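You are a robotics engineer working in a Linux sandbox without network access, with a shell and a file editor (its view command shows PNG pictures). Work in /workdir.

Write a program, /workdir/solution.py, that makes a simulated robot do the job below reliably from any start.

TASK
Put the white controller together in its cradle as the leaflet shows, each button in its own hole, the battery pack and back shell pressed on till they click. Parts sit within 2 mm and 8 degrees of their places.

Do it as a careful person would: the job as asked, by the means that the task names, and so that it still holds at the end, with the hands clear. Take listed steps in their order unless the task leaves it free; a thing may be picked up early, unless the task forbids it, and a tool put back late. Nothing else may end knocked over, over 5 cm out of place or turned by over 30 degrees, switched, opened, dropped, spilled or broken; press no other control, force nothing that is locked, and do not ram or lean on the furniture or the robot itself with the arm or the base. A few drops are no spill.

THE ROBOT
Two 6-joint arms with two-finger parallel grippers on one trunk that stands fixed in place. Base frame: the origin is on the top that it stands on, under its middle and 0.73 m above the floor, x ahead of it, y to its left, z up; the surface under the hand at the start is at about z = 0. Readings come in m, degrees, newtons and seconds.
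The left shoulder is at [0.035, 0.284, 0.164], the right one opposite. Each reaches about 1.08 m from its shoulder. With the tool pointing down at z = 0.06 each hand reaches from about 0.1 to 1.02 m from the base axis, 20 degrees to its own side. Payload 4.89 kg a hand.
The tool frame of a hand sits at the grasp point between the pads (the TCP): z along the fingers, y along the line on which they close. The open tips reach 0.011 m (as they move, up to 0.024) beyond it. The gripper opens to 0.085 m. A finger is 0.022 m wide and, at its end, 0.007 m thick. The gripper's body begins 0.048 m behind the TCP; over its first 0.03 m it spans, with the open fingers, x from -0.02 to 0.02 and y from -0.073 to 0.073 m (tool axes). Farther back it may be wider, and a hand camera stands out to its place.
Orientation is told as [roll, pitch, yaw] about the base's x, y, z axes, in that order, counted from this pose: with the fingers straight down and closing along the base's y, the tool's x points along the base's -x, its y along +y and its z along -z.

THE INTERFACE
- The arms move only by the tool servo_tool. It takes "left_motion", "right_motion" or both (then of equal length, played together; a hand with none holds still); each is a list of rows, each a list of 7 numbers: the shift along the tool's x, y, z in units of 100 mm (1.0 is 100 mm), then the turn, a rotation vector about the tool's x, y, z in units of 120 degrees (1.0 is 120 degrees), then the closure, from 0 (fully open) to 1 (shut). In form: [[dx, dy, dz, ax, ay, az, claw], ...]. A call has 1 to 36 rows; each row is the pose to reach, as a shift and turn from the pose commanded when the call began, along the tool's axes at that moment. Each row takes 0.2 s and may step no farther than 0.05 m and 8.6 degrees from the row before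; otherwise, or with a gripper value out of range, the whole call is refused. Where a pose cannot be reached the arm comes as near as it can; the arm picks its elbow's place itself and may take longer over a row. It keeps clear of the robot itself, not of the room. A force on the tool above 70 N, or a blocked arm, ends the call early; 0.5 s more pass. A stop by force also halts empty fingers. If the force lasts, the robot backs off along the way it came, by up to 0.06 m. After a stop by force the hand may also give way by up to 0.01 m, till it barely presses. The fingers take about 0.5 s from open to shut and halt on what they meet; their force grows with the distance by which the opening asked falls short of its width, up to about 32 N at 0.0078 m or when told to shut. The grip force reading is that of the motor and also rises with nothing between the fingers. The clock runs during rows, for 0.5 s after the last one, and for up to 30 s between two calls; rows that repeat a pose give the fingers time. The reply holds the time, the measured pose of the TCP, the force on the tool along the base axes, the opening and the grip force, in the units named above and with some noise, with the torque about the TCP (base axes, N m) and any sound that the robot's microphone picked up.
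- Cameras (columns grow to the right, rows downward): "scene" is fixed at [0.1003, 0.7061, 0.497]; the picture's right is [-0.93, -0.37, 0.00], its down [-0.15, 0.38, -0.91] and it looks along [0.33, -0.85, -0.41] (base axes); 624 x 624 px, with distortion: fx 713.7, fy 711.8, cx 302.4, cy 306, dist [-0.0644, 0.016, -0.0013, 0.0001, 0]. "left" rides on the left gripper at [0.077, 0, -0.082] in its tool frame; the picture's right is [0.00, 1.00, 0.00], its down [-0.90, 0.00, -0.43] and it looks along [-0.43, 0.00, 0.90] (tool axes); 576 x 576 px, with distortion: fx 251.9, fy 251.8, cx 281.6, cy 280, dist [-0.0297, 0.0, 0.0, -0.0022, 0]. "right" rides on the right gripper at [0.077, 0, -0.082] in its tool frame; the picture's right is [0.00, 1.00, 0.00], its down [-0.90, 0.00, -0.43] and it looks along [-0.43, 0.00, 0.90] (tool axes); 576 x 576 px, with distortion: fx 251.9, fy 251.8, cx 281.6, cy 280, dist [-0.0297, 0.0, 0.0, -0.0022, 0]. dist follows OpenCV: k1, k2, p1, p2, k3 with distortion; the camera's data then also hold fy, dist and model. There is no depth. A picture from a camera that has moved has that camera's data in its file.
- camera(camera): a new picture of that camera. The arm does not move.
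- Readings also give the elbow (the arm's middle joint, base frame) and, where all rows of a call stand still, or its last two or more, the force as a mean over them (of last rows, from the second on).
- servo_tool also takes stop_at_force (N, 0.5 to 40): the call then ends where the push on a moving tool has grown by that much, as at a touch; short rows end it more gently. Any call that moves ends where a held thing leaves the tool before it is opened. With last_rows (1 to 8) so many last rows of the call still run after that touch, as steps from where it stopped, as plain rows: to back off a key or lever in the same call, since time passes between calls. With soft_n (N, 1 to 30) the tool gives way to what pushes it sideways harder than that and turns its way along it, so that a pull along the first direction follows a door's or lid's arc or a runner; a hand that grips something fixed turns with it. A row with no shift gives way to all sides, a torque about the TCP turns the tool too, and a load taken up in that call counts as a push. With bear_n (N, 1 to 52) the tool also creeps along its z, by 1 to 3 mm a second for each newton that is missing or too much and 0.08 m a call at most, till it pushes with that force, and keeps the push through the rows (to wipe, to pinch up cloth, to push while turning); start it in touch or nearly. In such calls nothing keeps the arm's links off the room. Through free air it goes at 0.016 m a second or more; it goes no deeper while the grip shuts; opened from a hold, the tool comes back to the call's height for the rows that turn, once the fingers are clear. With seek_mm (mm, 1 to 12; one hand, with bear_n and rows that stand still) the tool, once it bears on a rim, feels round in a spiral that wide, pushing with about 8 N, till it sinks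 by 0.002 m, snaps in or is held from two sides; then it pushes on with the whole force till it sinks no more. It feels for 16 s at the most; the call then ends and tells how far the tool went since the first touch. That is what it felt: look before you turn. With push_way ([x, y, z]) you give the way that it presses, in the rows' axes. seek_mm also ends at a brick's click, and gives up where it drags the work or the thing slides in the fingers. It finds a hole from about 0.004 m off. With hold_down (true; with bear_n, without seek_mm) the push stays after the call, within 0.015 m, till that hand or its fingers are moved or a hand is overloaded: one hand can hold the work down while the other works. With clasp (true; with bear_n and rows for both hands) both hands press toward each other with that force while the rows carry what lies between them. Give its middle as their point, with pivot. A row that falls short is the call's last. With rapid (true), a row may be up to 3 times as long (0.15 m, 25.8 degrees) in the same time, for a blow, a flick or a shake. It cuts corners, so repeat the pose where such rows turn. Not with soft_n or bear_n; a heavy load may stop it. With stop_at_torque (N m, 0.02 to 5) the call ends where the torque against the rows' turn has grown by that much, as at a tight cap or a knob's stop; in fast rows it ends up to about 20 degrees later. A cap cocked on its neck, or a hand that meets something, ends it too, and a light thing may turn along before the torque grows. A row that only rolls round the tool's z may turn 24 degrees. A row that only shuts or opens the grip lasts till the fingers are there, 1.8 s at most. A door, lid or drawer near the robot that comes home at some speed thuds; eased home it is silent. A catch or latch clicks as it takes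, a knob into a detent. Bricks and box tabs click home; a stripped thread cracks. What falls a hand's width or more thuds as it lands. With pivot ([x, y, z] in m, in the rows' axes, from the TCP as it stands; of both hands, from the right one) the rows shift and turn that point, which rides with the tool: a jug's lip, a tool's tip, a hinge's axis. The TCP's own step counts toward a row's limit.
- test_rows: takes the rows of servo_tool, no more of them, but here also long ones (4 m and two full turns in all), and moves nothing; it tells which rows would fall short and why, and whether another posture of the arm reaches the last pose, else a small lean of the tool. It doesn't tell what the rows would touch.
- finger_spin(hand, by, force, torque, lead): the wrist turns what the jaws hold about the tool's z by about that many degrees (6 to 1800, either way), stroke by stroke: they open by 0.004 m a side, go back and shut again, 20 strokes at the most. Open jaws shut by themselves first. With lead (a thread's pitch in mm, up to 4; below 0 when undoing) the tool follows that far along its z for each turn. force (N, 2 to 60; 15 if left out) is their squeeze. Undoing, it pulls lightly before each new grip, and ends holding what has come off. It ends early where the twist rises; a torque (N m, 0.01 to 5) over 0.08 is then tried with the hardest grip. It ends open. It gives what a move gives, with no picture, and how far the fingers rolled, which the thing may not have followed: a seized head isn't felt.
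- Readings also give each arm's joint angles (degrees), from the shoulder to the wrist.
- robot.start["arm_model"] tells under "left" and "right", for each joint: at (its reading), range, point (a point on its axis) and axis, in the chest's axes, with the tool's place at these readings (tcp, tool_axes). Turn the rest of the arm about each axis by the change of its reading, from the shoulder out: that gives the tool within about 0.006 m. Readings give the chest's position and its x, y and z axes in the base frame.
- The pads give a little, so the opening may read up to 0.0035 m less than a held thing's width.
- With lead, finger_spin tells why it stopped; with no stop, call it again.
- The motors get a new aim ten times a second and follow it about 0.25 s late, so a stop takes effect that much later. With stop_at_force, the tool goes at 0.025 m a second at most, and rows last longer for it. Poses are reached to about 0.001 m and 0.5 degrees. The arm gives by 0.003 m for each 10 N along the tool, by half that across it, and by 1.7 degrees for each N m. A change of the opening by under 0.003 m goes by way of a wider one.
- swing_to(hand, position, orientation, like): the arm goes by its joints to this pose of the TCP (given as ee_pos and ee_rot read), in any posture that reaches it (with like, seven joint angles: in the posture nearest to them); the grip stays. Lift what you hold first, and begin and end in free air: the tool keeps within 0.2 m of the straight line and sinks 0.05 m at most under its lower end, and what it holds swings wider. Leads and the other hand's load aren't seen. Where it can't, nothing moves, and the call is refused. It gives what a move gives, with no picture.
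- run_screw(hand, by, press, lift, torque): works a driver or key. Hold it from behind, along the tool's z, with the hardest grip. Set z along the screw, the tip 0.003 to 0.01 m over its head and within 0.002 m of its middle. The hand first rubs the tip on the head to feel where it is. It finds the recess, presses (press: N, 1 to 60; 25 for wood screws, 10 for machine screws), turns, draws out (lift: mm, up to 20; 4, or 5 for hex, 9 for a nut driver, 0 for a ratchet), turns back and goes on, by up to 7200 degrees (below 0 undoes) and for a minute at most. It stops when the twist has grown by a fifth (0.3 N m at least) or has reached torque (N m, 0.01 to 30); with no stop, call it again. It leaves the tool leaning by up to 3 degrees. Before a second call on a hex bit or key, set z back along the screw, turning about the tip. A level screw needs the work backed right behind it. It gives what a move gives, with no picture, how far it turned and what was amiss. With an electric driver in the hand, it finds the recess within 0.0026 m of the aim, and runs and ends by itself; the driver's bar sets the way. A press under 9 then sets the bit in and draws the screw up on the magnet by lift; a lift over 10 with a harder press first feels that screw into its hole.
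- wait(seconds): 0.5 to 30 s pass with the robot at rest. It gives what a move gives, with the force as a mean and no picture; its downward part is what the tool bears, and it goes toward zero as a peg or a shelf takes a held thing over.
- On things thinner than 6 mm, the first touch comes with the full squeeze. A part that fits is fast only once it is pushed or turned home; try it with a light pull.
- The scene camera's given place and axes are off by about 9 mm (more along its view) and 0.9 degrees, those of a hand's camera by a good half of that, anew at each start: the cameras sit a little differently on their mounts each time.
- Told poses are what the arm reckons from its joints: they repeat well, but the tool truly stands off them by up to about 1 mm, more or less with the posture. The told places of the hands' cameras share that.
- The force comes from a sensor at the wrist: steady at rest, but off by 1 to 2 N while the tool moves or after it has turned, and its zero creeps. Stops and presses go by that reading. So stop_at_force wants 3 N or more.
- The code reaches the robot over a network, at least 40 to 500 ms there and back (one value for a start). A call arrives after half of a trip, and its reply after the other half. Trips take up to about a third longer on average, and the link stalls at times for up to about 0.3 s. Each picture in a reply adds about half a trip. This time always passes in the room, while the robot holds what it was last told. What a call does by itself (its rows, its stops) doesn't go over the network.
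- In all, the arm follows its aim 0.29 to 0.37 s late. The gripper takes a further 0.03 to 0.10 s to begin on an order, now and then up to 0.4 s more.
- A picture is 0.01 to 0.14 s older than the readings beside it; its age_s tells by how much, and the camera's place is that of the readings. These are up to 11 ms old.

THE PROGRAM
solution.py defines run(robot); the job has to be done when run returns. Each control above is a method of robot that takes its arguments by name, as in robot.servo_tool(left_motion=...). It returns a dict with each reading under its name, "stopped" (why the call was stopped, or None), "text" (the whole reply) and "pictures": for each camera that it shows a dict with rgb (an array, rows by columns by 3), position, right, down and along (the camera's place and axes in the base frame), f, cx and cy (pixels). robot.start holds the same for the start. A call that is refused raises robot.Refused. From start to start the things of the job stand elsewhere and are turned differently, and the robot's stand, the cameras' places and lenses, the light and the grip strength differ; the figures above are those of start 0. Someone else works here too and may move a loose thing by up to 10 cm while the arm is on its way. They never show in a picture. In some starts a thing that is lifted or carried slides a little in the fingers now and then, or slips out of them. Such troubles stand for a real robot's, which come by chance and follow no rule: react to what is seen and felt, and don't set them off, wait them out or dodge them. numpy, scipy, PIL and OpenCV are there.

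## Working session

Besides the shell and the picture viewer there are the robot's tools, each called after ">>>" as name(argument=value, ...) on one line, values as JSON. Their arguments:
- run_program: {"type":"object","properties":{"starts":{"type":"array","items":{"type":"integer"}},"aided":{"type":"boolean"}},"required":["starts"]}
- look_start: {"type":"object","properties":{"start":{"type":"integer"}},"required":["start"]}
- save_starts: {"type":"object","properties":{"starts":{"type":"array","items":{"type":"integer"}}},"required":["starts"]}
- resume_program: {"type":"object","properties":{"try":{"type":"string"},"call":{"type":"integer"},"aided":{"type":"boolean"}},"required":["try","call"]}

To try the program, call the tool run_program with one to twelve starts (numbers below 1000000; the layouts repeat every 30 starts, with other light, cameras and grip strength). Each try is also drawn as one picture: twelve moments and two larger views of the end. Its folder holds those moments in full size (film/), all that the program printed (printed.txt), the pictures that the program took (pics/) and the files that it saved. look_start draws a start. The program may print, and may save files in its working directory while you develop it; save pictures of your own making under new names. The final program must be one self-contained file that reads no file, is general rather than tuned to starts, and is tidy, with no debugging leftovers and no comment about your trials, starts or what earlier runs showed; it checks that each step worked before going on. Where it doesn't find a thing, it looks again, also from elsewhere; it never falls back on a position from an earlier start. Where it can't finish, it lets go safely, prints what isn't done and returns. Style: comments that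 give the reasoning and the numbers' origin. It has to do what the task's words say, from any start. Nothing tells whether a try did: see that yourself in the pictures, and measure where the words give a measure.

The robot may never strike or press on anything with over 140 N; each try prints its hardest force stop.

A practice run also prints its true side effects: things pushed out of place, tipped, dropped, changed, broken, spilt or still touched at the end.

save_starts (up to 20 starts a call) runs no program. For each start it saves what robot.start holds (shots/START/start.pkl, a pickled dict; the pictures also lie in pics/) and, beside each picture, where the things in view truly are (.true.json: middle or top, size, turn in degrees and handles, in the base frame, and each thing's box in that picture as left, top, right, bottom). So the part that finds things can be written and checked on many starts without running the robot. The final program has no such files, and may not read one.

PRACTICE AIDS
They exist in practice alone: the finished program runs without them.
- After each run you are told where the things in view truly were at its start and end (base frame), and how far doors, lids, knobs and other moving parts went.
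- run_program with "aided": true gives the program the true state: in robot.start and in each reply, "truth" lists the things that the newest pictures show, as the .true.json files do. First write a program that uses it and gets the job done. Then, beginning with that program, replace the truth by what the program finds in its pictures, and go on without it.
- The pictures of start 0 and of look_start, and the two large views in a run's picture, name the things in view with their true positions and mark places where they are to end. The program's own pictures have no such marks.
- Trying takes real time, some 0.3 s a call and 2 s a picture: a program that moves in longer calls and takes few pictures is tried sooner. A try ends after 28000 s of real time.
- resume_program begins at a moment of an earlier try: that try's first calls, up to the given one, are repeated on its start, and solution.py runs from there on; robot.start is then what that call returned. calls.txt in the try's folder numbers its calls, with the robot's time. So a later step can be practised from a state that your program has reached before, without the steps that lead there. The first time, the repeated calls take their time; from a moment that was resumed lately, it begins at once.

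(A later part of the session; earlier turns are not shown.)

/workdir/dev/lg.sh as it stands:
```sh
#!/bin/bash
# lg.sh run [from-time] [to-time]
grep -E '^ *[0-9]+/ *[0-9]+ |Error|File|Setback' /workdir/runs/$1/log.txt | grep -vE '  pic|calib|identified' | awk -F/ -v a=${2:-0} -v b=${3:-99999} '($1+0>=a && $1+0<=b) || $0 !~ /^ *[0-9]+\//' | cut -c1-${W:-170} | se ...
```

```bash
cd /workdir/src; cat m7_bench.py
```

```text
# --------------------------------------------------------------- what lies where

class Part:
    def __init__(self, kind):
        self.kind = kind
        self.pose = None  # None while it is in a hand or has to be looked for
        self.in_hand = None  # its pose in the tool frame
        self.seat = None  # the number of the seat that it was seen to sit in
        self.last_seen = None
        self.clicked = False
        self.fallen = False  # whether it was lost in handling and has not been measured since
        self.moves = self.setbacks = 0
        self.tried = []  # (arm, tool pose) with which it was taken before

    @property
    def middle(self):
        return self.kind.middle(self.pose)

    @property
    def done(self):
        return self.clicked if self.kind.presses else self.seat is not None

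    @property
    def astray(self):
        """Whether it lies in the shell but in no seat."""
        return self.seat is None and self.pose is not None and over_shell(self.middle)

    def found(self, pose):
        """Notes a measured pose, and its seat if it is in one: the task's 2 mm and 8 degrees, less what pictures may err."""
        if self.kind is RUMBLE_MOTOR:
            pose = pose @ twist(np.r_[0, 0, 0, np.degrees(np.arctan2(-pose[2, 1], pose[2, 2])), 0, 0], MOTOR.middle)
        misses = [self.kind.apart(pose, seat) for seat in self.kind.seats]
        self.pose, self.last_seen, self.fallen = pose, self.kind.middle(pose), False
        self.seat = next((k for k, (distance, angle) in enumerate(misses) if distance < 1.6 and angle < 6), None)
        trace('JUDGE', self.kind.name, self.seat, min(misses))

    def latch(self):
        self.found(self.kind.seats[0])
        self.clicked = True

    def lose(self, place):
        self.pose = self.in_hand = self.seat = None
        self.last_seen, self.fallen = place, self.moves > 0


class Bench:
    """Keeps track of the parts, by looking."""

    # Large and gaudy parts are told first; those that could be taken for one another compete.
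    RIVALS = [[BACK_SHELL], [CIRCUIT_BOARD], [SHOULDER_KEY], BUTTONS, [BATTERY_PACK, RUMBLE_MOTOR, CROSS_PAD, THUMB_STICK]]
    SHELL = (-10, 0, 40)  # its middle
    # Where the left camera is aimed, to see the work board and what is round it, and then the rest of the bench.
    NEAR = [(130, 90), (130, 300), (-70, 300), (-100, 110)]
    FAR = [(-130, 30), (-170, 200), (-80, 420), (100, 440), (250, 330), (170, 180), (0, 170), (0, 20)]

    def __init__(self, rig):
        self.rig, self.space = rig, rig.space
        self.parts = self.space.parts = [Part(kind) for step in STEPS for kind in step for _ in kind.seats]
        self.barren = []  # (kind, place) where a close look found no such part

    def missing(self, kind):
        return [part for part in self.parts if part.kind is kind and part.pose is None and part.in_hand is None]

    def snap(self, arm):
        view = View(arm, self.rig.robot.camera(camera=arm.side)["pictures"][arm.side])
        trace_view(view, self)
        if self.space.leaflet is not None:
            view.backdrop = backdrop(view, self.space)
        return view

    def gauge(self, view, slack=1.0):
        """Places a view's camera by the shell's edges, which takes out the arm's own error; False if they don't fit."""
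        held = [(arm.load.kind.solid, arm.pose @ arm.load.in_hand, 3.0) for arm in self.rig.arms if arm.load]
        share, _ = gauge(view, slack, held + [(solid, T, 1.0) for solid, T in self.space.bodies()])
        trace('gauged', view.arm.side, share, point_of(view.pose @ inv(inv(view.arm.frame) @ view.told @ view.arm.mount), (0, 0, 45)) - (0, 0, 45))
        if share < 0.6:
            view.reckon()
        return share >= 0.6

    def look(self, arms, targets, distance, slant, views=(), screens=()):
        """A picture of some points, from another side than the given views."""
        arm = self.rig.aim(arms, targets, distance, slant, [view.eye for view in views], screens)
        if arm is None:
            raise Setback("no camera can be brought to look at ({:.0f}, {:.0f})".format(*np.ravel(targets)))
        return self.snap(arm)

    def take_bearings(self):
        """Finds the shell, calibrates both cameras on it, and finds the leaflet and the parts."""
        rig = self.rig
        for arm in rig.arms:
            rig.slide(arm, shift(z=max(0, 340 - arm.pose[2, 3])) @ arm.pose, 40)  # above the 265 mm leaflet
            arm.frame, arm.mount = np.eye(4), CAMERA_MOUNT
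        self.space.furnish(None)
        for aside, lean in ((210, 10), (150, 20), (280, 20), (210, 0)):
            for arm in rig.arms:
                rig.travel(arm, arm.mirror @ shift(300, -aside, 340) @ arm.mirror @ turn("y", lean) @ TOOL_DOWN)
                rig.slide(arm, shift(z=-70) @ arm.pose, 40)
            first = [self.snap(arm) for arm in rig.arms]
            share, frame = max(map(spot_shell, first), key=lambda found: found[0])
            if share > 0.62:  # 0.8 of the edges fit on the shell, 0.4 on anything else
                break
        else:
            raise Setback("the front shell is not to be seen")
        for view in first:
            view.arm.frame = frame
            view.reckon()
            view.arm.white = white_of([view])
        self.space.furnish(find_leaflet(first) @ shift(-12))  # nearer, by what the uncalibrated cameras may err
        for arm in rig.arms:
            views, sightings = [], []
            for slant in (10, 58, 58, 58, 35, 45, 20):
                views.append(self.look([arm], self.SHELL, 145, slant, views))
                share, information = gauge(views[-1], 24.0)
                if share > 0.7:
                    sightings.append((views[-1], information))
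                    calibrate(arm, sightings)
                    trace('calib', arm.side, share, arm.frame[:3, 3])
                    if len(sightings) >= 4:
                        break
            else:
                raise Setback(f"the {arm.side} camera could not be calibrated on the shell")
            arm.white = white_of([view for view, _ in sightings])
        views = self.sweep(self.NEAR) + [view.renewed() for view in first]
        self.space.furnish(find_leaflet(views))
        for view in views:
            view.backdrop = backdrop(view, self.space)
        self.identify(views)

    def survey(self, arms, places, slant=12, distance=245):
        """Wide pictures of those of the places that a camera gets to."""
        views = []
        for place in places:
            with suppress(Setback):
                views.append(self.look(arms, (*place, 10), distance, slant))
        return views

    def sweep(self, places, slant=12):
        return [view for arm in self.rig.arms[::-1]
                for view in self.survey([arm], np.multiply(places, (1, -arm.mirror[1, 1])), slant)]

    def identify(self, views, on_others=False):
        """Gives the missing parts their poses, as far as these views show them beside, or else on, the known parts."""
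        chart = Chart(views, self.space.relief() if on_others else self.space.fixed)
        feet = [point_of(inv(arm.frame) @ arm.mirror, share * arm.shoulder) for arm in self.rig.arms for share in (0, 1)]
        for kinds in self.RIVALS:
            relief, found = self.space.relief(), []
            for kind in filter(self.missing, kinds):
                free = (relief.under(chart.points) > self.space.fixed.under(chart.points)) == on_others
                free &= chart.points[..., 0] > feet[0][0]  # behind the robot's feet the table ends
                for place, radius in [*zip(feet, (75, 82) * 2), *((place, 15) for each, place in self.barren if each is kind)]:
                    free &= norm((chart.points - place)[..., :2], axis=-1) > radius
                if not any(part.moves for part in self.missing(kind)):  # the shell is empty at first
                    free &= ~over_shell(chart.points)
                known = [part.pose for part in self.parts if part.kind is kind and part.pose is not None]
                for place in islice(chart.spots(kind, free, known), 2 * len(self.missing(kind)) + 2):
                    matcher = Matcher(kind, chart.best_views(place), self.space.screens())
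                    fit = matcher.lying(place, 8 + kind.solid.radius / 5, relief)[0]
                    found.append((fit.score * matcher.agreement(fit.pose) ** 0.5, kind, fit.pose))
            for merit, kind, pose in sorted(found, key=lambda each: -each[0]):
                taken = any(solid.distance(point_of(inv(T), kind.middle(pose))) < 2 for solid, T in self.space.bodies())
                if merit > (0.42 if on_others else 0.3) and not taken and self.missing(kind):
                    self.missing(kind)[0].pose = pose
                    trace_part('identified %.2f' % merit, kind, pose, self)

    def search(self, part):
        """Looks for a missing part: round where it was last seen, then all over the bench, then from other sides."""
        def around(offsets, distance):
            return self.survey(self.rig.arms, part.last_seen[:2] + offsets, distance=distance)

        rounds = [lambda: self.sweep(self.NEAR), lambda: self.sweep(self.FAR), lambda: self.sweep(self.NEAR + self.FAR, 40)]
        if part.last_seen is not None:
            rounds = [lambda: around([(0, 0)], 175), lambda: around([(70, 0), (-50, 70), (-50, -70)], 245), *rounds]
        for pictures in rounds:
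            if views := pictures():
                self.identify(views)
                self.identify(views, on_others=True)
            if part.pose is not None:
                return
        self.barren.clear()
        raise Setback(f"the {part.kind.name} is nowhere to be seen")

    def measure(self, part):
        """Finds a part's pose exactly, with close pictures until one way of lying clearly fits best."""
        if part.pose is None:
            self.search(part)
        kind, views, screens, relief = part.kind, [], self.space.screens(part), self.space.relief(part)
        targets = placed(part.pose, kind.solid.middle + 0.3 * np.ptp(kind.solid.corners, axis=0) * spread(*[(1, 2)] * 3))
        reach = 8 + kind.solid.radius / (3 if part.fallen else 8)
        # The cross pad's arms show only from low down, under its disc.
        for slant in (62, 62, 62, 30) if kind is CROSS_PAD else (45, 45, 20, 55):
            views.append(self.look(self.rig.arms, targets, 75 + kind.solid.radius, slant, views, screens))
            if norm(part.middle[:2]) < 110:
                self.gauge(views[-1])
            if len(views) > 1:
                matcher = Matcher(kind, views, screens)
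                best, *others = fits = matcher.lying(part.middle, reach, relief, [part.pose])
                if best.score < 0.65:
                    best, *others = best_first(fits + matcher.lying(part.middle, reach, relief, [best.pose], thorough=True))
                rival = max([fit.score for fit in others if kind.apart(fit.pose, best.pose)[1] > 12], default=0)
                agreement = Matcher(kind, views[-1:], screens).agreement(best.pose)
                trace_part('measured %d score %.2f rival %.2f agree %.2f' % (len(views), best.score, rival, agreement), kind, best.pose, self)
                if agreement < 0.1 or best.score > max(0.55, rival + 0.04):
                    break
        twin = any(solid is kind.solid and kind.apart(T, best.pose)[0] < 6 for solid, T in self.space.bodies([part]))
        if agreement < kind.least_agreement or best.score < 0.4 or twin:
            self.barren.append((kind, part.middle))
            part.lose(part.middle)
            raise Setback(f"the {kind.name} is not where it was seen")
        part.found(best.pose)

    def measure_held(self, arm):
        """Measures the part in a hand with that hand's camera and the other's; False if it cannot be made out."""
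        part, kind = arm.load, arm.load.kind
        low = placed(arm.pose @ part.in_hand, kind.solid.middle * (1, 1, 0.5) + spread((3, 2), (3, 2), 0))
        self.rig.aim([arm.other], low, 130 + kind.solid.radius / 2, 58, [point_of(arm.pose, arm.mount[:3, 3])],
                     [(arm.hand.in_sight, arm.pose, 1.5)], beside=True)
        guess, views = arm.pose @ part.in_hand, [self.snap(arm), self.snap(arm.other)]
        if norm(guess[:2, 3]) < 90 and not any([self.gauge(view) or self.gauge(view, 4.0) for view in views]):
            return False
        matcher = Matcher(kind, views)
        # Between the pads a part can only slide along them and swivel.
        axes = np.kron(np.eye(2), arm.pose[:3, :3])
        stiffness = axes @ np.diag(np.array([5.0, 1.0, 5.0, 0.5, 10.0, 10.0 if kind is CROSS_PAD else 0.5]) ** -2) @ axes.T
        slid = matcher.shuffle(guess, spread((6, 9), 0, (6, 9), 0, (24, 9), 0) @ axes.T)
        fits = [matcher.refine(T, (4, 3, 2.5, 2, 2), stiffness) for T in (guess, slid)]
        fits[0].score += 0.04  # mostly it has not slid
        if kind is CROSS_PAD:
            fits += [matcher.refine(T, (4, 3, 2.5, 2), stiffness) for T in kind.twins_of(best_first(fits)[0].pose)]
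        fits = best_first(fits)
        trace('held', kind.name, [round(f.score, 2) for f in fits], 'doubt %.2f' % fits[0].doubt, 'moved', difference(fits[0].pose @ shift(*kind.solid.middle), guess @ shift(*kind.solid.middle)) @ axes, 'gap %.1f' % arm.gap)
        trace_part('held', kind, fits[0].pose, self)
        if fits[0].score < 0.45:
            return False
        part.in_hand = inv(arm.pose) @ kind.unspun(fits[0].pose, guess)
        # One camera alone can tell that a part has not slid, but not how far it has.
        return fits[0].doubt < 0.6 or kind.apart(fits[0].pose, guess)[0] < 2.5

    def check(self, part, views):
        """Notes whether a part that should be in a seat is there in these views."""
        kind = part.kind
        matcher = Matcher(kind, views, self.space.screens(part))
        fit = matcher.seated(min(kind.seats, key=lambda seat: kind.apart(part.pose, seat)))[0]
        trace_part('check score %.2f doubt %.2f agree %.2f' % (fit.score, fit.doubt, matcher.agreement(fit.pose)), kind, fit.pose, self)
        part.seat = None
        if fit.score > 0.45 and matcher.agreement(fit.pose) > kind.least_agreement:
            part.found(fit.pose)

    def find_shell(self):
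        """The pose that the loose shell has now, and a view of it."""
        view = self.look(self.rig.arms, self.SHELL, 150, 30)
        camera = view.pose
        if self.gauge(view, 24.0):
            return camera @ inv(view.pose), view
        wide = self.look(self.rig.arms, self.SHELL, 280, 5)
        share, frame = spot_shell(wide)
        if share > 0.62:
            return inv(wide.arm.frame) @ frame, view
        if any(solid is BACK and norm(T[:2, 3]) < 100 for solid, T in self.space.bodies()):  # that hides it
            return np.eye(4), view
        raise Setback("the front shell is not to be seen in its cradle")

    def follow(self, shell):
        """Moves the work frame to the shell. That has play in its cradle, so the board is placed by its own edges."""
        space = self.space
        for arm in self.rig.arms:
            arm.frame = arm.frame @ shell
        space.furnish(inv(shell) @ space.leaflet, space.board)
        matcher = Matcher(WORK_BOARD, self.sweep(self.NEAR[1:3]), space.screens()[1:])
        fit = matcher.refine(space.board, (24, 16, 10, 6, 4, 3), np.diag([0.01, 0.01, 1e6, 1e7, 1e7, 0.1]))
        trace('SHELL MOVED', difference(shell, np.eye(4)), 'board', fit.score, difference(fit.pose, np.eye(4)))
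        if fit.score > 0.4:
            for part in self.parts:
                if part.pose is not None and not over_shell(part.middle):
                    on_board = BOARD.distance(point_of(inv(space.board), part.middle) * (1, 1, 0) + (0, 0, 1)) < 0
                    part.pose = (fit.pose @ inv(space.board) if on_board else inv(shell)) @ part.pose
            space.furnish(space.leaflet, fit.pose)

    def review(self, shell, first):
        """Follows the shell if it has moved, and looks whether what is seated and in sight still is."""
        if norm(difference(flattened(shell, RIM), np.eye(4))) > 2.0:  # more than the arm errs
            self.follow(flattened(shell, RIM))
            _, first = self.find_shell()
        views = [first, self.look(self.rig.arms, self.SHELL, 150, 30, [first])]
        self.gauge(views[1], 4.0)
        for part in self.parts:
            if part.seat is not None and not part.clicked and not self.space.covered(part):
                points = placed(part.pose, part.kind.skin)
                if all(view.shows(points, self.space.screens(part)).mean() > 0.15 for view in views):
                    self.check(part, views)
```

```bash
cd /workdir; W=150 dev/lg.sh 020_start49 887 1460 | grep -v "gauged\|lower\|stopped" | head -120
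```

```text
 887/1164 measured 3 score 0.59 rival 0.31 agree 1.00 back shell [-13.1 -0. 59.1] tilt 2 yaw -90 TRUE err [-0.3 -0.2 -1.2] tilt 2 yaw -90.0
 887/1164 JUDGE back shell 0 [1.05 2.38]
 906/1183 press [-5. 0. 23.7] 12 [-3. -3.3 13.3] 0
 915/1194 press [-7. 58. 14.4] 12 [ 0.1 -2.2 12.7] 0
 925/1209 press [ -7. -58. 14.4] 12 [-0.7 -3.6 11.4] 0
 934/1219 press [34. 0. 14.4] 12 [-2.6 -3. 12.8] 0
 943/1230 press [-5. 0. 23.7] 30 [-5.5 -6.6 29.2] 0
 954/1246 press [-7. 58. 14.4] 30 [-2.7 -3.9 28.4] 0
 966/1263 press [ -7. -58. 14.4] 30 [-5.7 -5.9 29.9] 0
 977/1281 press [34. 0. 14.4] 30 [-6.4 -6.7 30.8] 0
 980/1287 plan right w 56 costs 1.2 0.4 0.3 open 68 68 lean 2 0 seat 0
 982/1289 recheck score 0.32 agree 1.00 [-0.15 0.58]
 982/1289 !!! SETBACK the back shell no longer lies as it did
 984/1292 === review: rim 28.9 to 31.8
 988/1296 !!! SETBACK the front shell has tipped in its cradle
 992/1301 === review: rim -3.0 to 6.4
 995/1305 !!! SETBACK the front shell has tipped in its cradle
 999/1309 === review: rim -4.2 to 9.1
1002/1314 !!! SETBACK the front shell has tipped in its cradle
1006/1318 === review: rim 29.6 to 31.7
1013/1324 check score 0.49 doubt 0.06 agree 0.77 back shell [-14.4 0.5 57.9] tilt 0 yaw -89 TRUE err [-0.6 -0.8 -0.5] tilt 0 yaw -89.0
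1013/1324 JUDGE back shell 0 [1.07 1.29]
1013/1324 === advance back shell
1022/1336 measured 2 score 0.69 rival 0.33 agree 1.00 back shell [-13.8 1.1 58.2] tilt 0 yaw -89 TRUE err [-0. -0.1 -0.1] tilt 0 yaw -89.0
1022/1336 JUDGE back shell 0 [1.15 1.25]
1032/1345 press [-5. 0. 23.7] 12 [-2.7 -3.3 13.3] 0
1041/1356 press [-7. 58. 14.4] 12 [-3.1 -1.3 12.5] 0
1051/1367 press [ -7. -58. 14.4] 12 [-2.2 -2.2 11.1] 0
1060/1379 press [34. 0. 14.4] 12 [-2. -2.1 10.6] 0
1069/1393 press [-5. 0. 23.7] 30 [-5.5 -7.5 31. ] 0
1080/1409 press [-7. 58. 14.4] 30 [-4. -3.8 28.9] 0
1092/1426 press [ -7. -58. 14.4] 30 [-5.3 -7.6 30.4] 0
1102/1440 press [34. 0. 14.4] 30 [-5.7 -6.9 30.9] 0
1106/1445 plan left w 56 costs 0.7 0.4 0.3 open 68 68 lean 0 0 seat 0
1112/1450 recheck score 0.45 agree 1.00 [0.44 0.2 ]
1116/1455 shut 55.90 56.00 [ 0. -0.3 0.2]
1128/1483 held back shell [0.78 0.74] doubt 0.05 moved [ 0.08 0.2 0.35 -0.03 0.79 -0.06] gap 55.9
1128/1483 held back shell [ 9.9 -203.8 74.6] tilt 1 yaw -90 TRUE err [-0.3 0. -0.8] tilt 1 yaw -90.0
1134/1491 === advance back shell
1144/1506 measured 2 score 0.52 rival 0.19 agree 1.00 back shell [ 13.2 -168.4 53.1] tilt 2 yaw -85 TRUE err [ 0.1 -0.6 -0.3] tilt 2 yaw -85.0
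1152/1519 measured 3 score 0.51 rival 0.14 agree 1.00 back shell [ 13.2 -168.4 53.1] tilt 2 yaw -85 TRUE err [ 0.1 -0.6 -0.3] tilt 2 yaw -85.0
1167/1541 measured 4 score 0.48 rival 0.20 agree 1.00 back shell [ 13.3 -168.3 53. ] tilt 2 yaw -85 TRUE err [ 0.1 -0.5 -0.3] tilt 2 yaw -85.0
1167/1541 JUDGE back shell None [170.53 5.03]
1167/1541 plan right w 56 costs 1.7 0.6 0.3 open 68 68 lean 2 0 seat 0
1179/1551 recheck score 0.84 agree 1.00 [-0.13 0.16]
1183/1555 shut 55.90 56.00 [ 0. -0.2 2.9]
1197/1589 held back shell [0.75 0.71] doubt 0.07 moved [-0.38 0.04 0.67 0.15 -0.22 -0.27] gap 55.9
1197/1589 held back shell [ -3. -207.7 74.6] tilt 0 yaw -90 TRUE err [-0.2 0. -0.8] tilt 0 yaw -90.0
1203/1598 === advance back shell
1212/1611 measured 2 score 0.55 rival 0.10 agree 1.00 back shell [ -1.5 -208.1 52.9] tilt 1 yaw -90 TRUE err [ 0.4 -0.3 -0.4] tilt 1 yaw -90.0
1212/1611 JUDGE back shell None [208.53 1.39]
1212/1611 plan right w 40 costs 1.8 0.8 0.3 open 52 52 lean 1 0 seat 0
1218/1617 recheck score 0.80 agree 1.00 [-0.02 -0.43]
1223/1622 shut 40.00 40.00 [-0.4 0.6 1. ]
1235/1654 held back shell [0.82 0.78] doubt 0.07 moved [ 0.08 0.37 -0.44 -0.33 -0.16 -0.16] gap 40.0
1235/1654 held back shell [ 41.3 -203.9 75.3] tilt 0 yaw -90 TRUE err [ 0.2 -1.1 0. ] tilt 1 yaw -90.0
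1241/1662 === advance back shell
1246/1674 measured 2 score 0.48 rival 0.11 agree 1.00 back shell [ 42.1 -203. 53.1] tilt 1 yaw -90 TRUE err [-0.1 -0.2 -0.2] tilt 1 yaw -90.0
1254/1687 measured 3 score 0.48 rival 0.12 agree 1.00 back shell [ 42.1 -203. 53. ] tilt 1 yaw -90 TRUE err [-0.1 -0.2 -0.4] tilt 1 yaw -90.0
1272/1707 measured 4 score 0.47 rival 0.11 agree 1.00 back shell [ 42. -202.9 52.9] tilt 1 yaw -90 TRUE err [-0.2 -0.1 -0.4] tilt 1 yaw -90.0
1272/1707 JUDGE back shell None [210.45 0.94]
1272/1708 plan right w 40 costs 1.7 1.6 0.3 open 52 52 lean 1 0 seat 0
1284/1715 recheck score 0.97 agree 1.00 [-0.08 -0.19]
1288/1719 shut 40.00 40.00 [-1. -0.3 3.1]
1303/1758 held back shell [0.83 0.79] doubt 0.07 moved [ 0.27 -0.21 0.21 -0.26 -0.55 0.06] gap 40.0
1303/1758 held back shell [ -2.5 -207.8 76. ] tilt 1 yaw -90 TRUE err [ 0.3 -0. -0.4] tilt 1 yaw -90.0
1308/1771 === advance back shell
1317/1785 measured 2 score 0.53 rival 0.22 agree 1.00 back shell [ -2.1 -208.3 52.9] tilt 1 yaw -90 TRUE err [-0.2 -0.5 -0.4] tilt 1 yaw -90.0
1324/1797 measured 3 score 0.57 rival 0.14 agree 1.00 back shell [ -2.1 -208.3 53. ] tilt 1 yaw -90 TRUE err [-0.3 -0.5 -0.4] tilt 1 yaw -90.0
1324/1797 JUDGE back shell None [208.66 0.81]
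1324/1797 plan right w 56 costs 2.1 0.7 0.3 open 68 68 lean 1 0 seat 0
1335/1806 recheck score 0.82 agree 1.00 [ 0.23 -0.17]
1340/1810 shut 55.90 56.00 [-0.8 0.4 2.7]
1354/1841 held back shell [0.61 0.57] doubt 0.07 moved [ 0.16 0.33 0.26 0.33 -0.07 -0.06] gap 55.9
1354/1841 held back shell [ 38.3 -203.6 75.4] tilt 1 yaw -90 TRUE err [ 0.2 0.2 -1. ] tilt 0 yaw -90.0
1359/1849 === advance back shell
1369/1863 measured 2 score 0.55 rival 0.17 agree 1.00 back shell [ 38.2 -204.4 52.9] tilt 1 yaw -90 TRUE err [ 0.1 -0.6 -0.5] tilt 1 yaw -90.0
1376/1876 measured 3 score 0.54 rival 0.21 agree 1.00 back shell [ 38.3 -204.2 52.9] tilt 1 yaw -90 TRUE err [ 0.2 -0.4 -0.4] tilt 1 yaw -90.0
1390/1894 measured 4 score 0.40 rival 0.09 agree 1.00 back shell [ 38.3 -204.3 52.9] tilt 1 yaw -90 TRUE err [ 1.2 -1.5 -0.4] tilt 1 yaw -86.0
1390/1894 !!! SETBACK the back shell is not where it was seen
1390/1894 === seek back shell
1408/1917 measured 2 score 0.51 rival 0.13 agree 1.00 back shell [ 37.3 -203.2 52.9] tilt 1 yaw -86 TRUE err [ 0.2 -0.4 -0.4] tilt 1 yaw -86.0
1416/1930 measured 3 score 0.52 rival 0.14 agree 1.00 back shell [ 37.2 -203.5 53. ] tilt 1 yaw -86 TRUE err [ 0.1 -0.7 -0.3] tilt 1 yaw -86.0
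1428/1949 measured 4 score 0.51 rival 0.15 agree 1.00 back shell [ 37.2 -203.5 53. ] tilt 1 yaw -86 TRUE err [ 0. -0.7 -0.4] tilt 1 yaw -86.0
1428/1949 JUDGE back shell None [209.82 3.83]
1444/1961 !!! SETBACK the front shell is not to be seen in its cradle
1450/1969 !!! SETBACK the front shell is not to be seen in its cradle
1458/1976 END PEAK MB 585 cpu 243
```

```bash
cd /workdir/src; cat m3_move.py; sed -n 1,180p m5_kinds.py
```

```text
# ------------------------------------------------------------------------ motion

def sight_poses():
    """Tool poses that have the origin in the clear part of the picture, and the way to the camera."""
    poses, outward = [], []
    # `off` is the sight line's angle from the tool's z: 25.5 is the picture's middle.
    for yaw, lean, off in product(range(0, 360, 15), (-45, -30, -15, 0, 12, 24, 36), (-2, 10, 22, 32)):
        T = turn("z", yaw) @ turn("y", -lean) @ TOOL_DOWN
        poses.append(T @ shift(*-CAMERA_MOUNT[:3, 3]))
        outward.append(-(T @ turn("y", -off))[:3, 2])
    return np.array(poses), np.array(outward)


SIGHT_POSES, SIGHT_LINES = sight_poses()


class Rig:
    """Moves the two arms and takes their pictures."""

    def __init__(self, robot):
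        self.robot = robot
        self.space = Space()
        self.arms = left, right = Arm("left", robot.start), Arm("right", robot.start)
        left.other, right.other = right, left
        self.clicks = 0  # catches heard to snap shut, less those heard to pop open
        self.time = 0.0

    @staticmethod
    def rows(arm, origin, poses):
        """The servo's rows for poses. Past half a turn, rotation vectors count on instead of flipping."""
        claw = float(np.clip(1 - arm.opening / OPEN, 0, 1))
        rows, last = [], np.zeros(3)
        for T in poses:
            step = difference(inv(origin) @ T, np.eye(4))
            last = min(step[3:], step[3:] - 360 * unit(step[3:]), key=lambda v: norm(v - last))
            rows.append([*(step[:3] / 100).tolist(), *(last / 120).tolist(), claw])
        return {arm.side + "_motion": rows}

    def run(self, arm, poses, opening=None, **options):
        """Plays poses as rows; gives the last reply, which is the one that stopped, if any did."""
        if opening is not None:
            arm.opening = opening
        origin, poses = arm.pose, np.array(poses)
        while len(poses):
            count = np.argmax(np.r_[angle_between(poses[:36], origin) > 170, True])
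            try:
                reply = self.robot.servo_tool(**self.rows(arm, origin, poses[:count]), **options)
            except self.robot.Refused as refusal:
                raise Setback(f"a move was refused: {refusal}") from refusal
            heard = "".join(text for text in reply["text"].splitlines() if text.startswith("heard"))
            self.clicks += ("snap" in heard or "click" in heard) - ("pop" in heard)
            self.time = reply["time_s"] - self.robot.start["time_s"]
            for each in self.arms:
                each.read(reply)
            trace_reply(arm, reply)
            if arm.load is not None and arm.opening == 0 and arm.gap < 3:
                raise Setback(f"the {arm.load.kind.name} has left the fingers")
            origin, poses = poses[count - 1], poses[count:]
            if reply["stopped"] or norm(arm.pose[:3, 3] - origin[:3, 3]) > 10:
                break
        return reply

    def confirmed(self, arm, poses):
        """Where the model finds little room, the robot itself is asked whether it would get through."""
        poses = np.array(poses)
        if min(self.space.slack(arm, poses).min(), arm.gap_to_other(poses, arm.other.pose).min()) > 28:
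            return True
        some = poses[np.unique(np.linspace(0, len(poses) - 1, 36).round().astype(int))]
        return "fall short" not in self.robot.test_rows(**self.rows(arm, arm.pose, some))["text"]

    def fingers(self, arm, opening):
        return self.run(arm, [arm.pose], opening)

    def slide(self, arm, goal, step=20.0, opening=None, **options):
        """A short straight move. The repeated row lets the arm, 0.35 s late, come to rest."""
        return self.run(arm, [*line(arm.pose, goal, step), goal], opening, **options)

    def lower(self, arm, goal, slow=3.0, force=5.0):
        """Down to a pose under a force stop, gently for the last mm; gives how far above it the hand ended."""
        near = shift(z=np.clip(arm.pose[2, 3] - goal[2, 3] - 1, 0, slow)) @ goal
        self.run(arm, [*line(arm.pose, near, 5.0), *line(near, goal, 1.2), goal], stop_at_force=force)
        trace('lower', difference(arm.pose, goal), arm.force)
        return arm.pose[2, 3] - goal[2, 3]

    def trim(self, arm, goal):
        """The servo rounds its aim to a mm; asking again gets the nearest place that it can reach."""
        for _ in range(3):
            if abs(arm.pose[:2, 3] - goal[:2, 3]).max() > 0.55:
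                self.run(arm, [goal, goal])

    def above(self, arm, pose, opening=None):
        """The pose, raised until the hand and its load are in free air."""
        return shift(z=max(0.0, 1.5 - self.space.aloft(pose[None], self.bulk(arm, opening))[0])) @ pose

    def rise(self, arm, opening=None):
        """Straight up into free air, slowly at first. An arm that was pressing ends short, and goes on."""
        for _ in range(4):
            top = self.above(arm, arm.pose, opening)
            height = top[2, 3] - arm.pose[2, 3]
            if height < 2.5:
                return
            clear = shift(z=min(9.0, height - 1)) @ arm.pose
            self.run(arm, [*line(arm.pose, clear, 3.0), *line(clear, top, 12.0), top])
        raise Setback(f"the {arm.side} hand does not come up")

    def bulk(self, arm, opening=None):
        """Points on the hand and on what it holds, in the tool frame."""
        hands = [arm.hand] if opening is None else [arm.hand, gripper(round(opening))]
        points = [p for hand in hands for p in (hand.body_points, hand.fingers.corners, hand.finger_points[::6])]
        if arm.load is not None:
            # It may swivel between the pads on the way.
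            points += [placed(twist([0, 0, 0, 0, swivel, 0], (0, 0, tip_reach(arm.gap))) @ arm.load.in_hand, arm.load.kind.skin)
                       for swivel in (-6, 6)]
        return np.vstack(points)

    def go(self, arm, goal, opening=None, then=()):
        """Goes to a pose, with the other arm left where it is; False if there is no way."""
        if opening is not None:  # the tips reach 13 mm farther as they shut, and they are quicker than the arm
            self.rise(arm, opening)
        ways = self.space.ways(arm, goal, self.bulk(arm, opening), arm.other.pose)
        for way in islice(ways, 3):
            poses = [*paced(way, 45.0 if arm.load is None else 35.0), goal]
            if self.confirmed(arm, [*poses, *then]):
                reply = self.run(arm, poses, opening)
                miss = difference(goal, arm.pose)
                if reply["stopped"] or norm(miss[:3]) > 6 or norm(miss[3:]) > 3:
                    raise Setback(f"the {arm.side} arm ended {norm(miss[:3]):.0f} mm short: {reply['stopped']}")
                return True
        return False

    def make_room(self, arm, poses):
        """Takes the other arm away if it is near any of these poses."""
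        poses, rests = np.array(poses), arm.other.rests()
        now = arm.gap_to_other(poses, arm.other.pose).min()
        gaps = [min(arm.gap_to_other(poses, rest).min(), 30) for rest in rests]
        for k in np.argsort(np.negative(gaps), kind="stable") if now < 15 else ():
            if gaps[k] > now + 1 and self.go(arm.other, rests[k]):
                break

    def travel(self, arm, goal, opening=None, then=()):
        """Through free air to a pose; the other arm makes room, also for the poses that will follow."""
        self.make_room(arm, [goal, *then])
        return self.go(arm, goal, opening, then) or any(
            self.send_away(arm.other, rest) and self.go(arm, goal, opening, then) for rest in arm.other.rests())

    def send_away(self, arm, rest):
        """Takes an arm to a rest. Where the arms are crossed, the other has to leave first."""
        return self.go(arm, rest) or any(self.go(arm.other, own) and self.go(arm, rest) for own in arm.other.rests())

    def viewpoints(self, arm, targets, distance, slant, taken=(), screens=(), beside=False):
        """Yields (cost, arm, pose) that show some points, the best first and each unlike those before.

        The sight line should be `slant` from the vertical, well apart from those already taken and not
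        cut by screens. With `beside`, there must be room for the other arm where it is.
        """
        fit = abs(arccos(SIGHT_LINES[:, 2]) - slant) / 12 + arm.foreign(targets[0])
        for outward in taken:
            fit = fit + np.maximum(0, 55 - arccos(SIGHT_LINES @ outward)) / 7
        poses, costs = [], []
        for factor in (1.0, 1.2, 1.45, 1.75, 2.1):
            T = SIGHT_POSES.copy()
            T[:, :3, 3] += targets.mean(0) + SIGHT_LINES * distance * factor
            poses.append(T)
            costs.append(fit + 5 * np.log(factor) + 0.5 * np.nan_to_num(arm.effort(T), nan=99.0))
        poses, costs = np.concatenate(poses), np.concatenate(costs)
        points, waiting, given = self.bulk(arm, OPEN), [], []
        batches = np.array_split(np.argsort(costs), 60)
        for batch in batches:
            bound = np.inf if batch is batches[-1] else costs[batch[-1]]  # no later pose is cheaper
            batch = batch[self.space.aloft(poses[batch], points, 10.0) > 1]
            batch = batch[self.space.usable(arm, poses[batch], [arm.other.pose] if beside else None)]
            if len(batch):
                eyes = point_of(poses[batch], CAMERA_MOUNT[:3, 3])
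                for target in targets:
                    hidden = [solid.hides(point_of(inv(T), target), placed(inv(T), eyes), grow) for solid, T, grow in screens]
                    costs[batch] += 9 / len(targets) * np.any(hidden, 0)
                costs[batch] += np.maximum(0, 35 - self.space.slack(arm, poses[batch])) / 15
            waiting = sorted([*waiting, *batch], key=lambda k: costs[k])
            while waiting and costs[waiting[0]] <= bound:
                k = waiting.pop(0)
                if all(angle_between(poses[k], T) + norm(poses[k, :3, 3] - T[:3, 3]) / 2 > 40 for T in given):
                    given.append(poses[k])
                    yield costs[k], arm, poses[k]

    def aim(self, arms, targets, distance, slant, eyes=(), screens=(), beside=False):
        """Brings the better placed arm's camera to bear, from another side than the given eyes; gives that arm or None."""
        targets = np.atleast_2d(targets).astype(float)
        taken = [unit(eye - targets.mean(0)) for eye in eyes]
        options = [self.viewpoints(arm, targets, distance, slant, taken, screens, beside) for arm in arms]
        best = islice(merge(*options, key=lambda option: option[0]), 8)
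        return next((arm for _, arm, T in best if (self.go if beside else self.travel)(arm, T, OPEN)), None)


# ------------------------------------------------------------------------- parts

def colour(hues=(-190, 190), saturations=(0.25, 9), levels=(-9, 9)):
    return hues, saturations, levels


# The limits lie midway between the materials' measured tones.
WOOD, FELT, NEUTRAL = colour((-75, -35), (0.17, 0.62)), colour((-166, -135), (0.25, 0.58)), colour(saturations=(-1, 0.2))
PINK, PURPLE, BLUE, TEAL = colour((-25, 35)), colour((35, 82)), colour((92, 166)), colour((168, 196))
ORANGE, YELLOW, BRASS = colour((-71, -25), (0.6, 9)), colour((-100, -71), (0.5, 9)), colour((-122, -66), (0.58, 9))
GREEN = colour((-160, -130), (0.55, 9))
BLACK, GREY, STEEL, WHITE = (colour(saturations=(-1, most), levels=levels) for most, levels in
                             ((0.19, (-9, -0.7)), (0.17, (-1.5, 0.05)), (0.22, (-0.9, 9)), (0.14, (-0.6, 9))))


def levelled(up):
    """The least turn that makes a direction point up."""
    axis = np.cross(up, (0, 0, 1)) if abs(up[2]) < 1 - 1e-9 else np.array([1.0, 0, 0])
    return twist(np.r_[0, 0, 0, unit(axis) * arccos(up[2])])


def spread(*axes):
    """All combinations of values along some axes, each given as (span to either side, count) or as 0."""
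    return np.array(list(product(*(np.linspace(-axis[0], *axis) if axis else [0.0] for axis in axes))))


def pinch(axis, middle, size, yaw=0.0, price=0.0):
    """Two opposite faces that the pads can take, as the box between them; a round piece's faces are lines."""
    R = {"x": turn("z", 90), "y": np.eye(4), "z": turn("x", 90)}[axis]
    return turn("z", yaw) @ shift(*middle) @ R, abs(np.array(size) @ R[:3, :3]), price


class Grip:
    """One pinch, taken from one direction: tool poses in the part's frame, deeper or more aside, and their costs."""

    def __init__(self, width, tools, costs):
        self.width, self.tools, self.costs = width, tools, costs


def within_pad(points, width):
    """How far points of the tool frame lie inside the pads' outline, whose corners are rounded by 4 mm."""
    out = np.stack([abs(points[..., 0]) - 7, points[..., 2] - tip_reach(width) + 4], -1)
    return 4 - norm(np.maximum(out, 0), axis=-1) - np.minimum(out.max(-1), 0)


@dataclass(eq=False)
class Kind:
    """A sort of part."""

    name: str
    solid: Solid
    colours: dict  # each with the share of the part's picture that it takes up
    pinches: list
    seats: list
    entry: float  # how far above its seat it meets its guides
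    drop: float  # from how far above its seat the guides take it home
    turns: int = 1  # in how many turns about its z it is the same
    axis: int = None  # the axis about which it is round
    rests: tuple = ()  # (tilt, side) of each way in which it lies on a flat top, besides upright
    sides: tuple = ()  # to which sides it may lean on an edge
    tilts: tuple = (25, 55, 110, 150)  # and by about which angles
    twins: tuple = ()  # rotation vectors after which it looks much the same
    presses: tuple = ()  # points on its top on which it is pressed till it clicks
    least_agreement: float = 0.2  # how much of its colours must show where it is taken to be

    def all_round(self, tilt, side, step=15):
        span = 360 if tilt % 180 else 360 // self.turns
        return np.array([turn("z", yaw) @ turn("y", tilt) @ turn("z", side) for yaw in range(0, span, step)])

    @cached_property
    def resting(self):
        return [self.all_round(*rest) for rest in [(0, 0), *self.rests]]

    @cached_property
    def leaning(self):
        return [self.all_round(tilt, side) for tilt in self.tilts for side in self.sides]

    @cached_property
    def tumbled(self):
        """Like `leaning` but closer together, for a part that has fallen among other things."""
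        sides = range(0, 360 // self.turns, 30) if self.axis is None else (0,)
        return [self.all_round(tilt, side) for tilt in range(10, 60 if self.large else 180, 20) for side in sides]

    @cached_property
    def alike(self):
        return np.array([turn("z", 360 * k / self.turns) for k in range(self.turns)])

    @cached_property
    def skin(self):
        return self.solid.skin(np.clip(self.solid.radius / 12, 1.5, 4.0))

    @property
    def large(self):
        return self.solid.radius > 40

    def middle(self, T):
        return point_of(T, self.solid.middle)

    def twins_of(self, T):
        return [T @ twist(np.r_[0.0, 0, 0, twin], self.solid.middle) for twin in self.twins]

    def apart(self, A, B):
        """The distance and the angle between two poses, as far as its shape tells them apart."""
        if self.axis is None:
            angle = angle_between(A @ self.alike, B).min()
        else:
            angle = arccos((A @ self.alike)[:, :3, self.axis] @ B[:3, self.axis]).min()
        return norm(self.middle(A) - self.middle(B)), angle

    def unspun(self, T, like):
        """A round part's pose, spun about its axis to be like another: pictures don't show that spin."""
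        spin = np.zeros(6)
        if self.axis is not None:
            spin[3 + self.axis] = difference(like, T)[3:] @ T[:3, self.axis]
        return T @ twist(spin, self.solid.middle)

    @cached_property
    def grips(self):
        grips = []
        for (frame, (wide, width, high), price), swing, half in product(self.pinches, range(0, 360, 15), (0, 180)):
            offsets = spread((16, 9), 0, (6, 13))
            tools = frame @ turn("y", swing) @ turn("z", half) @ shift(z=-tip_reach(width))
            tools = np.array([tools @ shift(*offset) for offset in offsets])
            faces = placed(inv(tools) @ frame, spread((wide / 2, 9), 0, (high / 2, 9)))
            hold = within_pad(faces, width).max(1)
            skin = placed(inv(tools), self.skin)
            fouled = ((abs(skin[..., 1]) > width / 2 + 0.6) & (within_pad(skin, width) > -0.7)).any(1)
            costs = price + 1.2 * np.maximum(0, 5.5 - hold) ** 1.5 + 0.05 * hold + 0.1 * abs(offsets[:, 0])
            good = [k for k in np.argsort(costs) if hold[k] > 2.9 and not fouled[k]]  # the tips are rounded
            if good:
                grips.append(Grip(width, tools[good], costs[good]))
        return grips


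OVER = ((180, 0, 0), (0, 180, 0), (0, 0, 180))
BUTTONS = [Kind(name + " button", BUTTON, {tone: 0.8},
                [pinch("y", (0, 0, 13.6), (0, 12.4, 8)), pinch("y", (0, 0, 5.4), (0, 9.7, 8)),
                 pinch("z", (0, 0, 8.8), (4, 4, 17.6))],
                [shift(*hole, 26.5)], entry=9.5, drop=5.5, turns=24, axis=2,
                rests=((90, 0), (81, 0), (180, 0)), sides=(0,), twins=OVER[:1])
           for (name, hole), tone in zip(BUTTON_HOLES.items(), (TEAL, PINK, PURPLE, ORANGE))]
THUMB_STICK = Kind("thumb stick", STICK, {BLACK: 0.9},
                   [pinch("y", (0, 0, 23.8), (0, 11, 8.6)), pinch("y", (0, 0, 2.6), (0, 17, 2.8)),
                    pinch("z", (0, 0, 14.05), (7, 7, 28.1))],
                   [shift(*hole, 16.3) for hole in STICK_HOLES], entry=18, drop=7, turns=24, axis=2,
                   rests=((77, 0), (129, 0), (180, 0)), sides=(0,))
CROSS_PAD = Kind("cross pad", CROSS, {GREY: 0.9},
                 [pinch("y", (0, 0, 13.8), (0, 12, 8.3), yaw) for yaw in (0, 22.5, 45, 67.5)]
                 + [pinch("y", (0, 0, 4.7), (8, 23.4, 7.3)), pinch("z", (0, 0, 9), (7, 7, 18))],
                 [shift(*CROSS_HOLE, 26.7)], entry=8.5, drop=4, turns=4,
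                 rests=((66, 0), (64, 45), (180, 0)), sides=(0, 45), twins=[(0, 0, a) for a in range(15, 90, 15)])
SHOULDER_KEY = Kind("shoulder key", KEY, {BLUE: 0.8},
                    [pinch("x", (3.25, 0, 6.9), (8.9, 29, 11.5)), pinch("z", (3.2, 0, 6.35), (7, 27, 12.7)),
                     pinch("y", (0, 0, 6.7), (2.4, 35, 12)), pinch("y", (4.5, 0, 6.9), (6.5, 29, 11.5))],
                    [shift(41.3, y, FLOOR) for y in (48, -48)], entry=14, drop=5,
                    rests=((90, 0), (90, 180), (180, 0)), sides=range(0, 360, 60), twins=OVER)
RUMBLE_MOTOR = Kind("rumble motor", MOTOR, {BRASS: 0.3, STEEL: 0.45},
                    [pinch("y", (0, 0, 9), (18, 18, 0)), pinch("x", (0, 0, 9), (27, 10, 10))],
                    [shift(-47, y, FLOOR) for y in (56, -56)], entry=8, drop=4.5, turns=2, axis=0,
                    rests=((90, 0),), sides=(0,))
CIRCUIT_BOARD = Kind("circuit board", CIRCUIT, {GREEN: 0.6},
                     [pinch("x", (19, 0, 6.3), (13, 14, 9.4)),
                      pinch("y", (19, 0, 6.3), (13, 14, 9.4), price=12)],  # held this way it droops
                     [shift(6, 0, 45.5)], entry=7, drop=2, sides=range(0, 360, 60), tilts=(18,), twins=OVER[2:])
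BATTERY_PACK = Kind("battery pack", BATTERY, {YELLOW: 0.8},
                    [pinch(axis, (0, 0, 5), (30, 46, 10)) for axis in "xy"],
                    [shift(0, 0, 47.5)], entry=3.5, drop=1, turns=2,
                    rests=((90, 0), (180, 0)), sides=range(0, 180, 45), twins=OVER[:1],
                    presses=((0, 0, 10), (0, 12, 10), (0, -12, 10)))
BACK_SHELL = Kind("back shell", BACK, {WHITE: 0.9},
                  [pinch(axis, (-1, 0, 17.8), (40, 56, 6.8)) for axis in "xy"],
                  [shift(0, 0, RIM)], entry=5.5, drop=2, sides=range(0, 360, 60), tilts=(18,), twins=OVER[2:],
                  presses=((-5, 0, 23.7), (-7, 58, 14.4), (-7, -58, 14.4), (34, 0, 14.4)),
                  least_agreement=0.6)  # the filled front shell has its outline and is up to half white
WORK_BOARD = Kind("work board", Solid(box((-115, 165), (-320, 320), (BOARD_TOP - 0.1, BOARD_TOP))), {FELT: 1.0},
                  pinches=[], seats=[], entry=0, drop=0)
# Steps 2 to 7 of the leaflet; step 1, the front shell in the cradle, is done.
STEPS = [BUTTONS, [THUMB_STICK, CROSS_PAD], [SHOULDER_KEY, RUMBLE_MOTOR], [CIRCUIT_BOARD], [BATTERY_PACK], [BACK_SHELL]]
```

```bash
cd /workdir; for r in runs/019_* runs/020_*; do echo -n "$r: "; grep -h "review: rim" $r/log.txt | awk '{printf "%s..%s ", $(NF-2), $NF}'; echo; done; cat dev/sm.sh; grep -h "HEARD" runs/0*/log.txt | sed 's/^.*HEARD//' | sed 's/[0-9.]\+/N/g' | sort | uniq -c | sort -rn | head -20
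```

```text
runs/019_start36: 0.0..0.1 -0.1..0.1 -0.1..0.2 -0.3..-0.0 -0.2..0.0 -0.0..0.3 
runs/019_start39: -0.3..0.1 -0.1..0.3 -0.2..0.1 -0.6..-0.4 -0.3..-0.2 -0.2..0.2 
runs/019_start44: 0.0..0.3 -0.2..0.0 -0.1..0.1 0.0..0.3 0.1..0.2 
runs/019_start48: -0.1..-0.0 0.0..0.5 0.1..0.2 0.1..0.3 
runs/019_start60: -0.1..0.2 0.3..0.4 -0.1..0.1 -0.2..0.2 0.1..0.3 -0.3..0.2 -0.4..0.1 
runs/019_start61: -0.0..0.1 0.1..0.2 0.1..0.1 -0.1..0.4 -0.0..0.1 -0.1..0.2 -0.1..0.1 
runs/019_start68: -0.3..-0.1 0.1..0.3 0.0..0.2 0.0..0.2 0.3..0.3 
runs/020_start32: 0.1..0.6 -0.3..0.2 -0.5..-0.0 -0.4..0.0 -0.1..0.1 
runs/020_start33: -0.0..-0.0 -0.2..0.3 -0.0..0.2 -0.3..0.2 0.1..0.4 0.1..0.4 
runs/020_start45: 0.2..0.3 0.0..0.1 0.0..0.4 -0.0..0.3 0.0..0.0 
runs/020_start49: -0.1..0.3 0.1..0.2 -0.2..0.2 -0.7..-0.2 -0.2..-0.1 -2.0..5.5 -3.3..6.8 -2.4..6.4 -4.1..8.7 -6.6..10.6 -5.1..9.8 1.3..3.7 28.9..31.8 -3.0..6.4 -4.2..9.1 29.6..31.7 
runs/020_start67: -0.2..0.1 -0.3..0.2 -0.1..0.1 -0.4..0.1 -0.2..-0.1 
runs/020_start71: -0.1..0.1 -0.2..0.1 -0.0..0.3 -0.2..0.1 -0.0..0.1 
runs/020_start77: -0.3..-0.2 -0.2..0.1 -0.1..0.1 -0.2..-0.0 
#!/bin/bash
# sm.sh 015 : setbacks and the sequence of advances of each start of a run
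for d in /workdir/runs/$1_start*; do [ -f $d/log.txt ] || continue; echo "## $(basename $d)"; awk '/=== advance/{t=$1+0; printf "%s%d ", substr($(NF-1),1,4),t} /SETBACK|SLID|Error|PEAK/{if(c[substr($0,12,45)]++<2){s=$0; sub(/\/ *[0-9]+ /," ",s); printf "\n   %s\n", substr(s,1,130)}} / press /{printf "[press] "} END{print ""}' $d/log.txt | grep -v '^ *$'; done
   2185  stops so far: N, the hardest at N N
     64  heard: snap
      9  stopped in row N (right hand): the held thing left the tool; the commanded pose is now the measured one
      4  stopped in row N (left hand): the held thing left the tool; the commanded pose is now the measured one
      1  left hand out of reach, approached as far as the arm can: row N (row N: the arm would meet the other arm; short by N m and N degrees)
```

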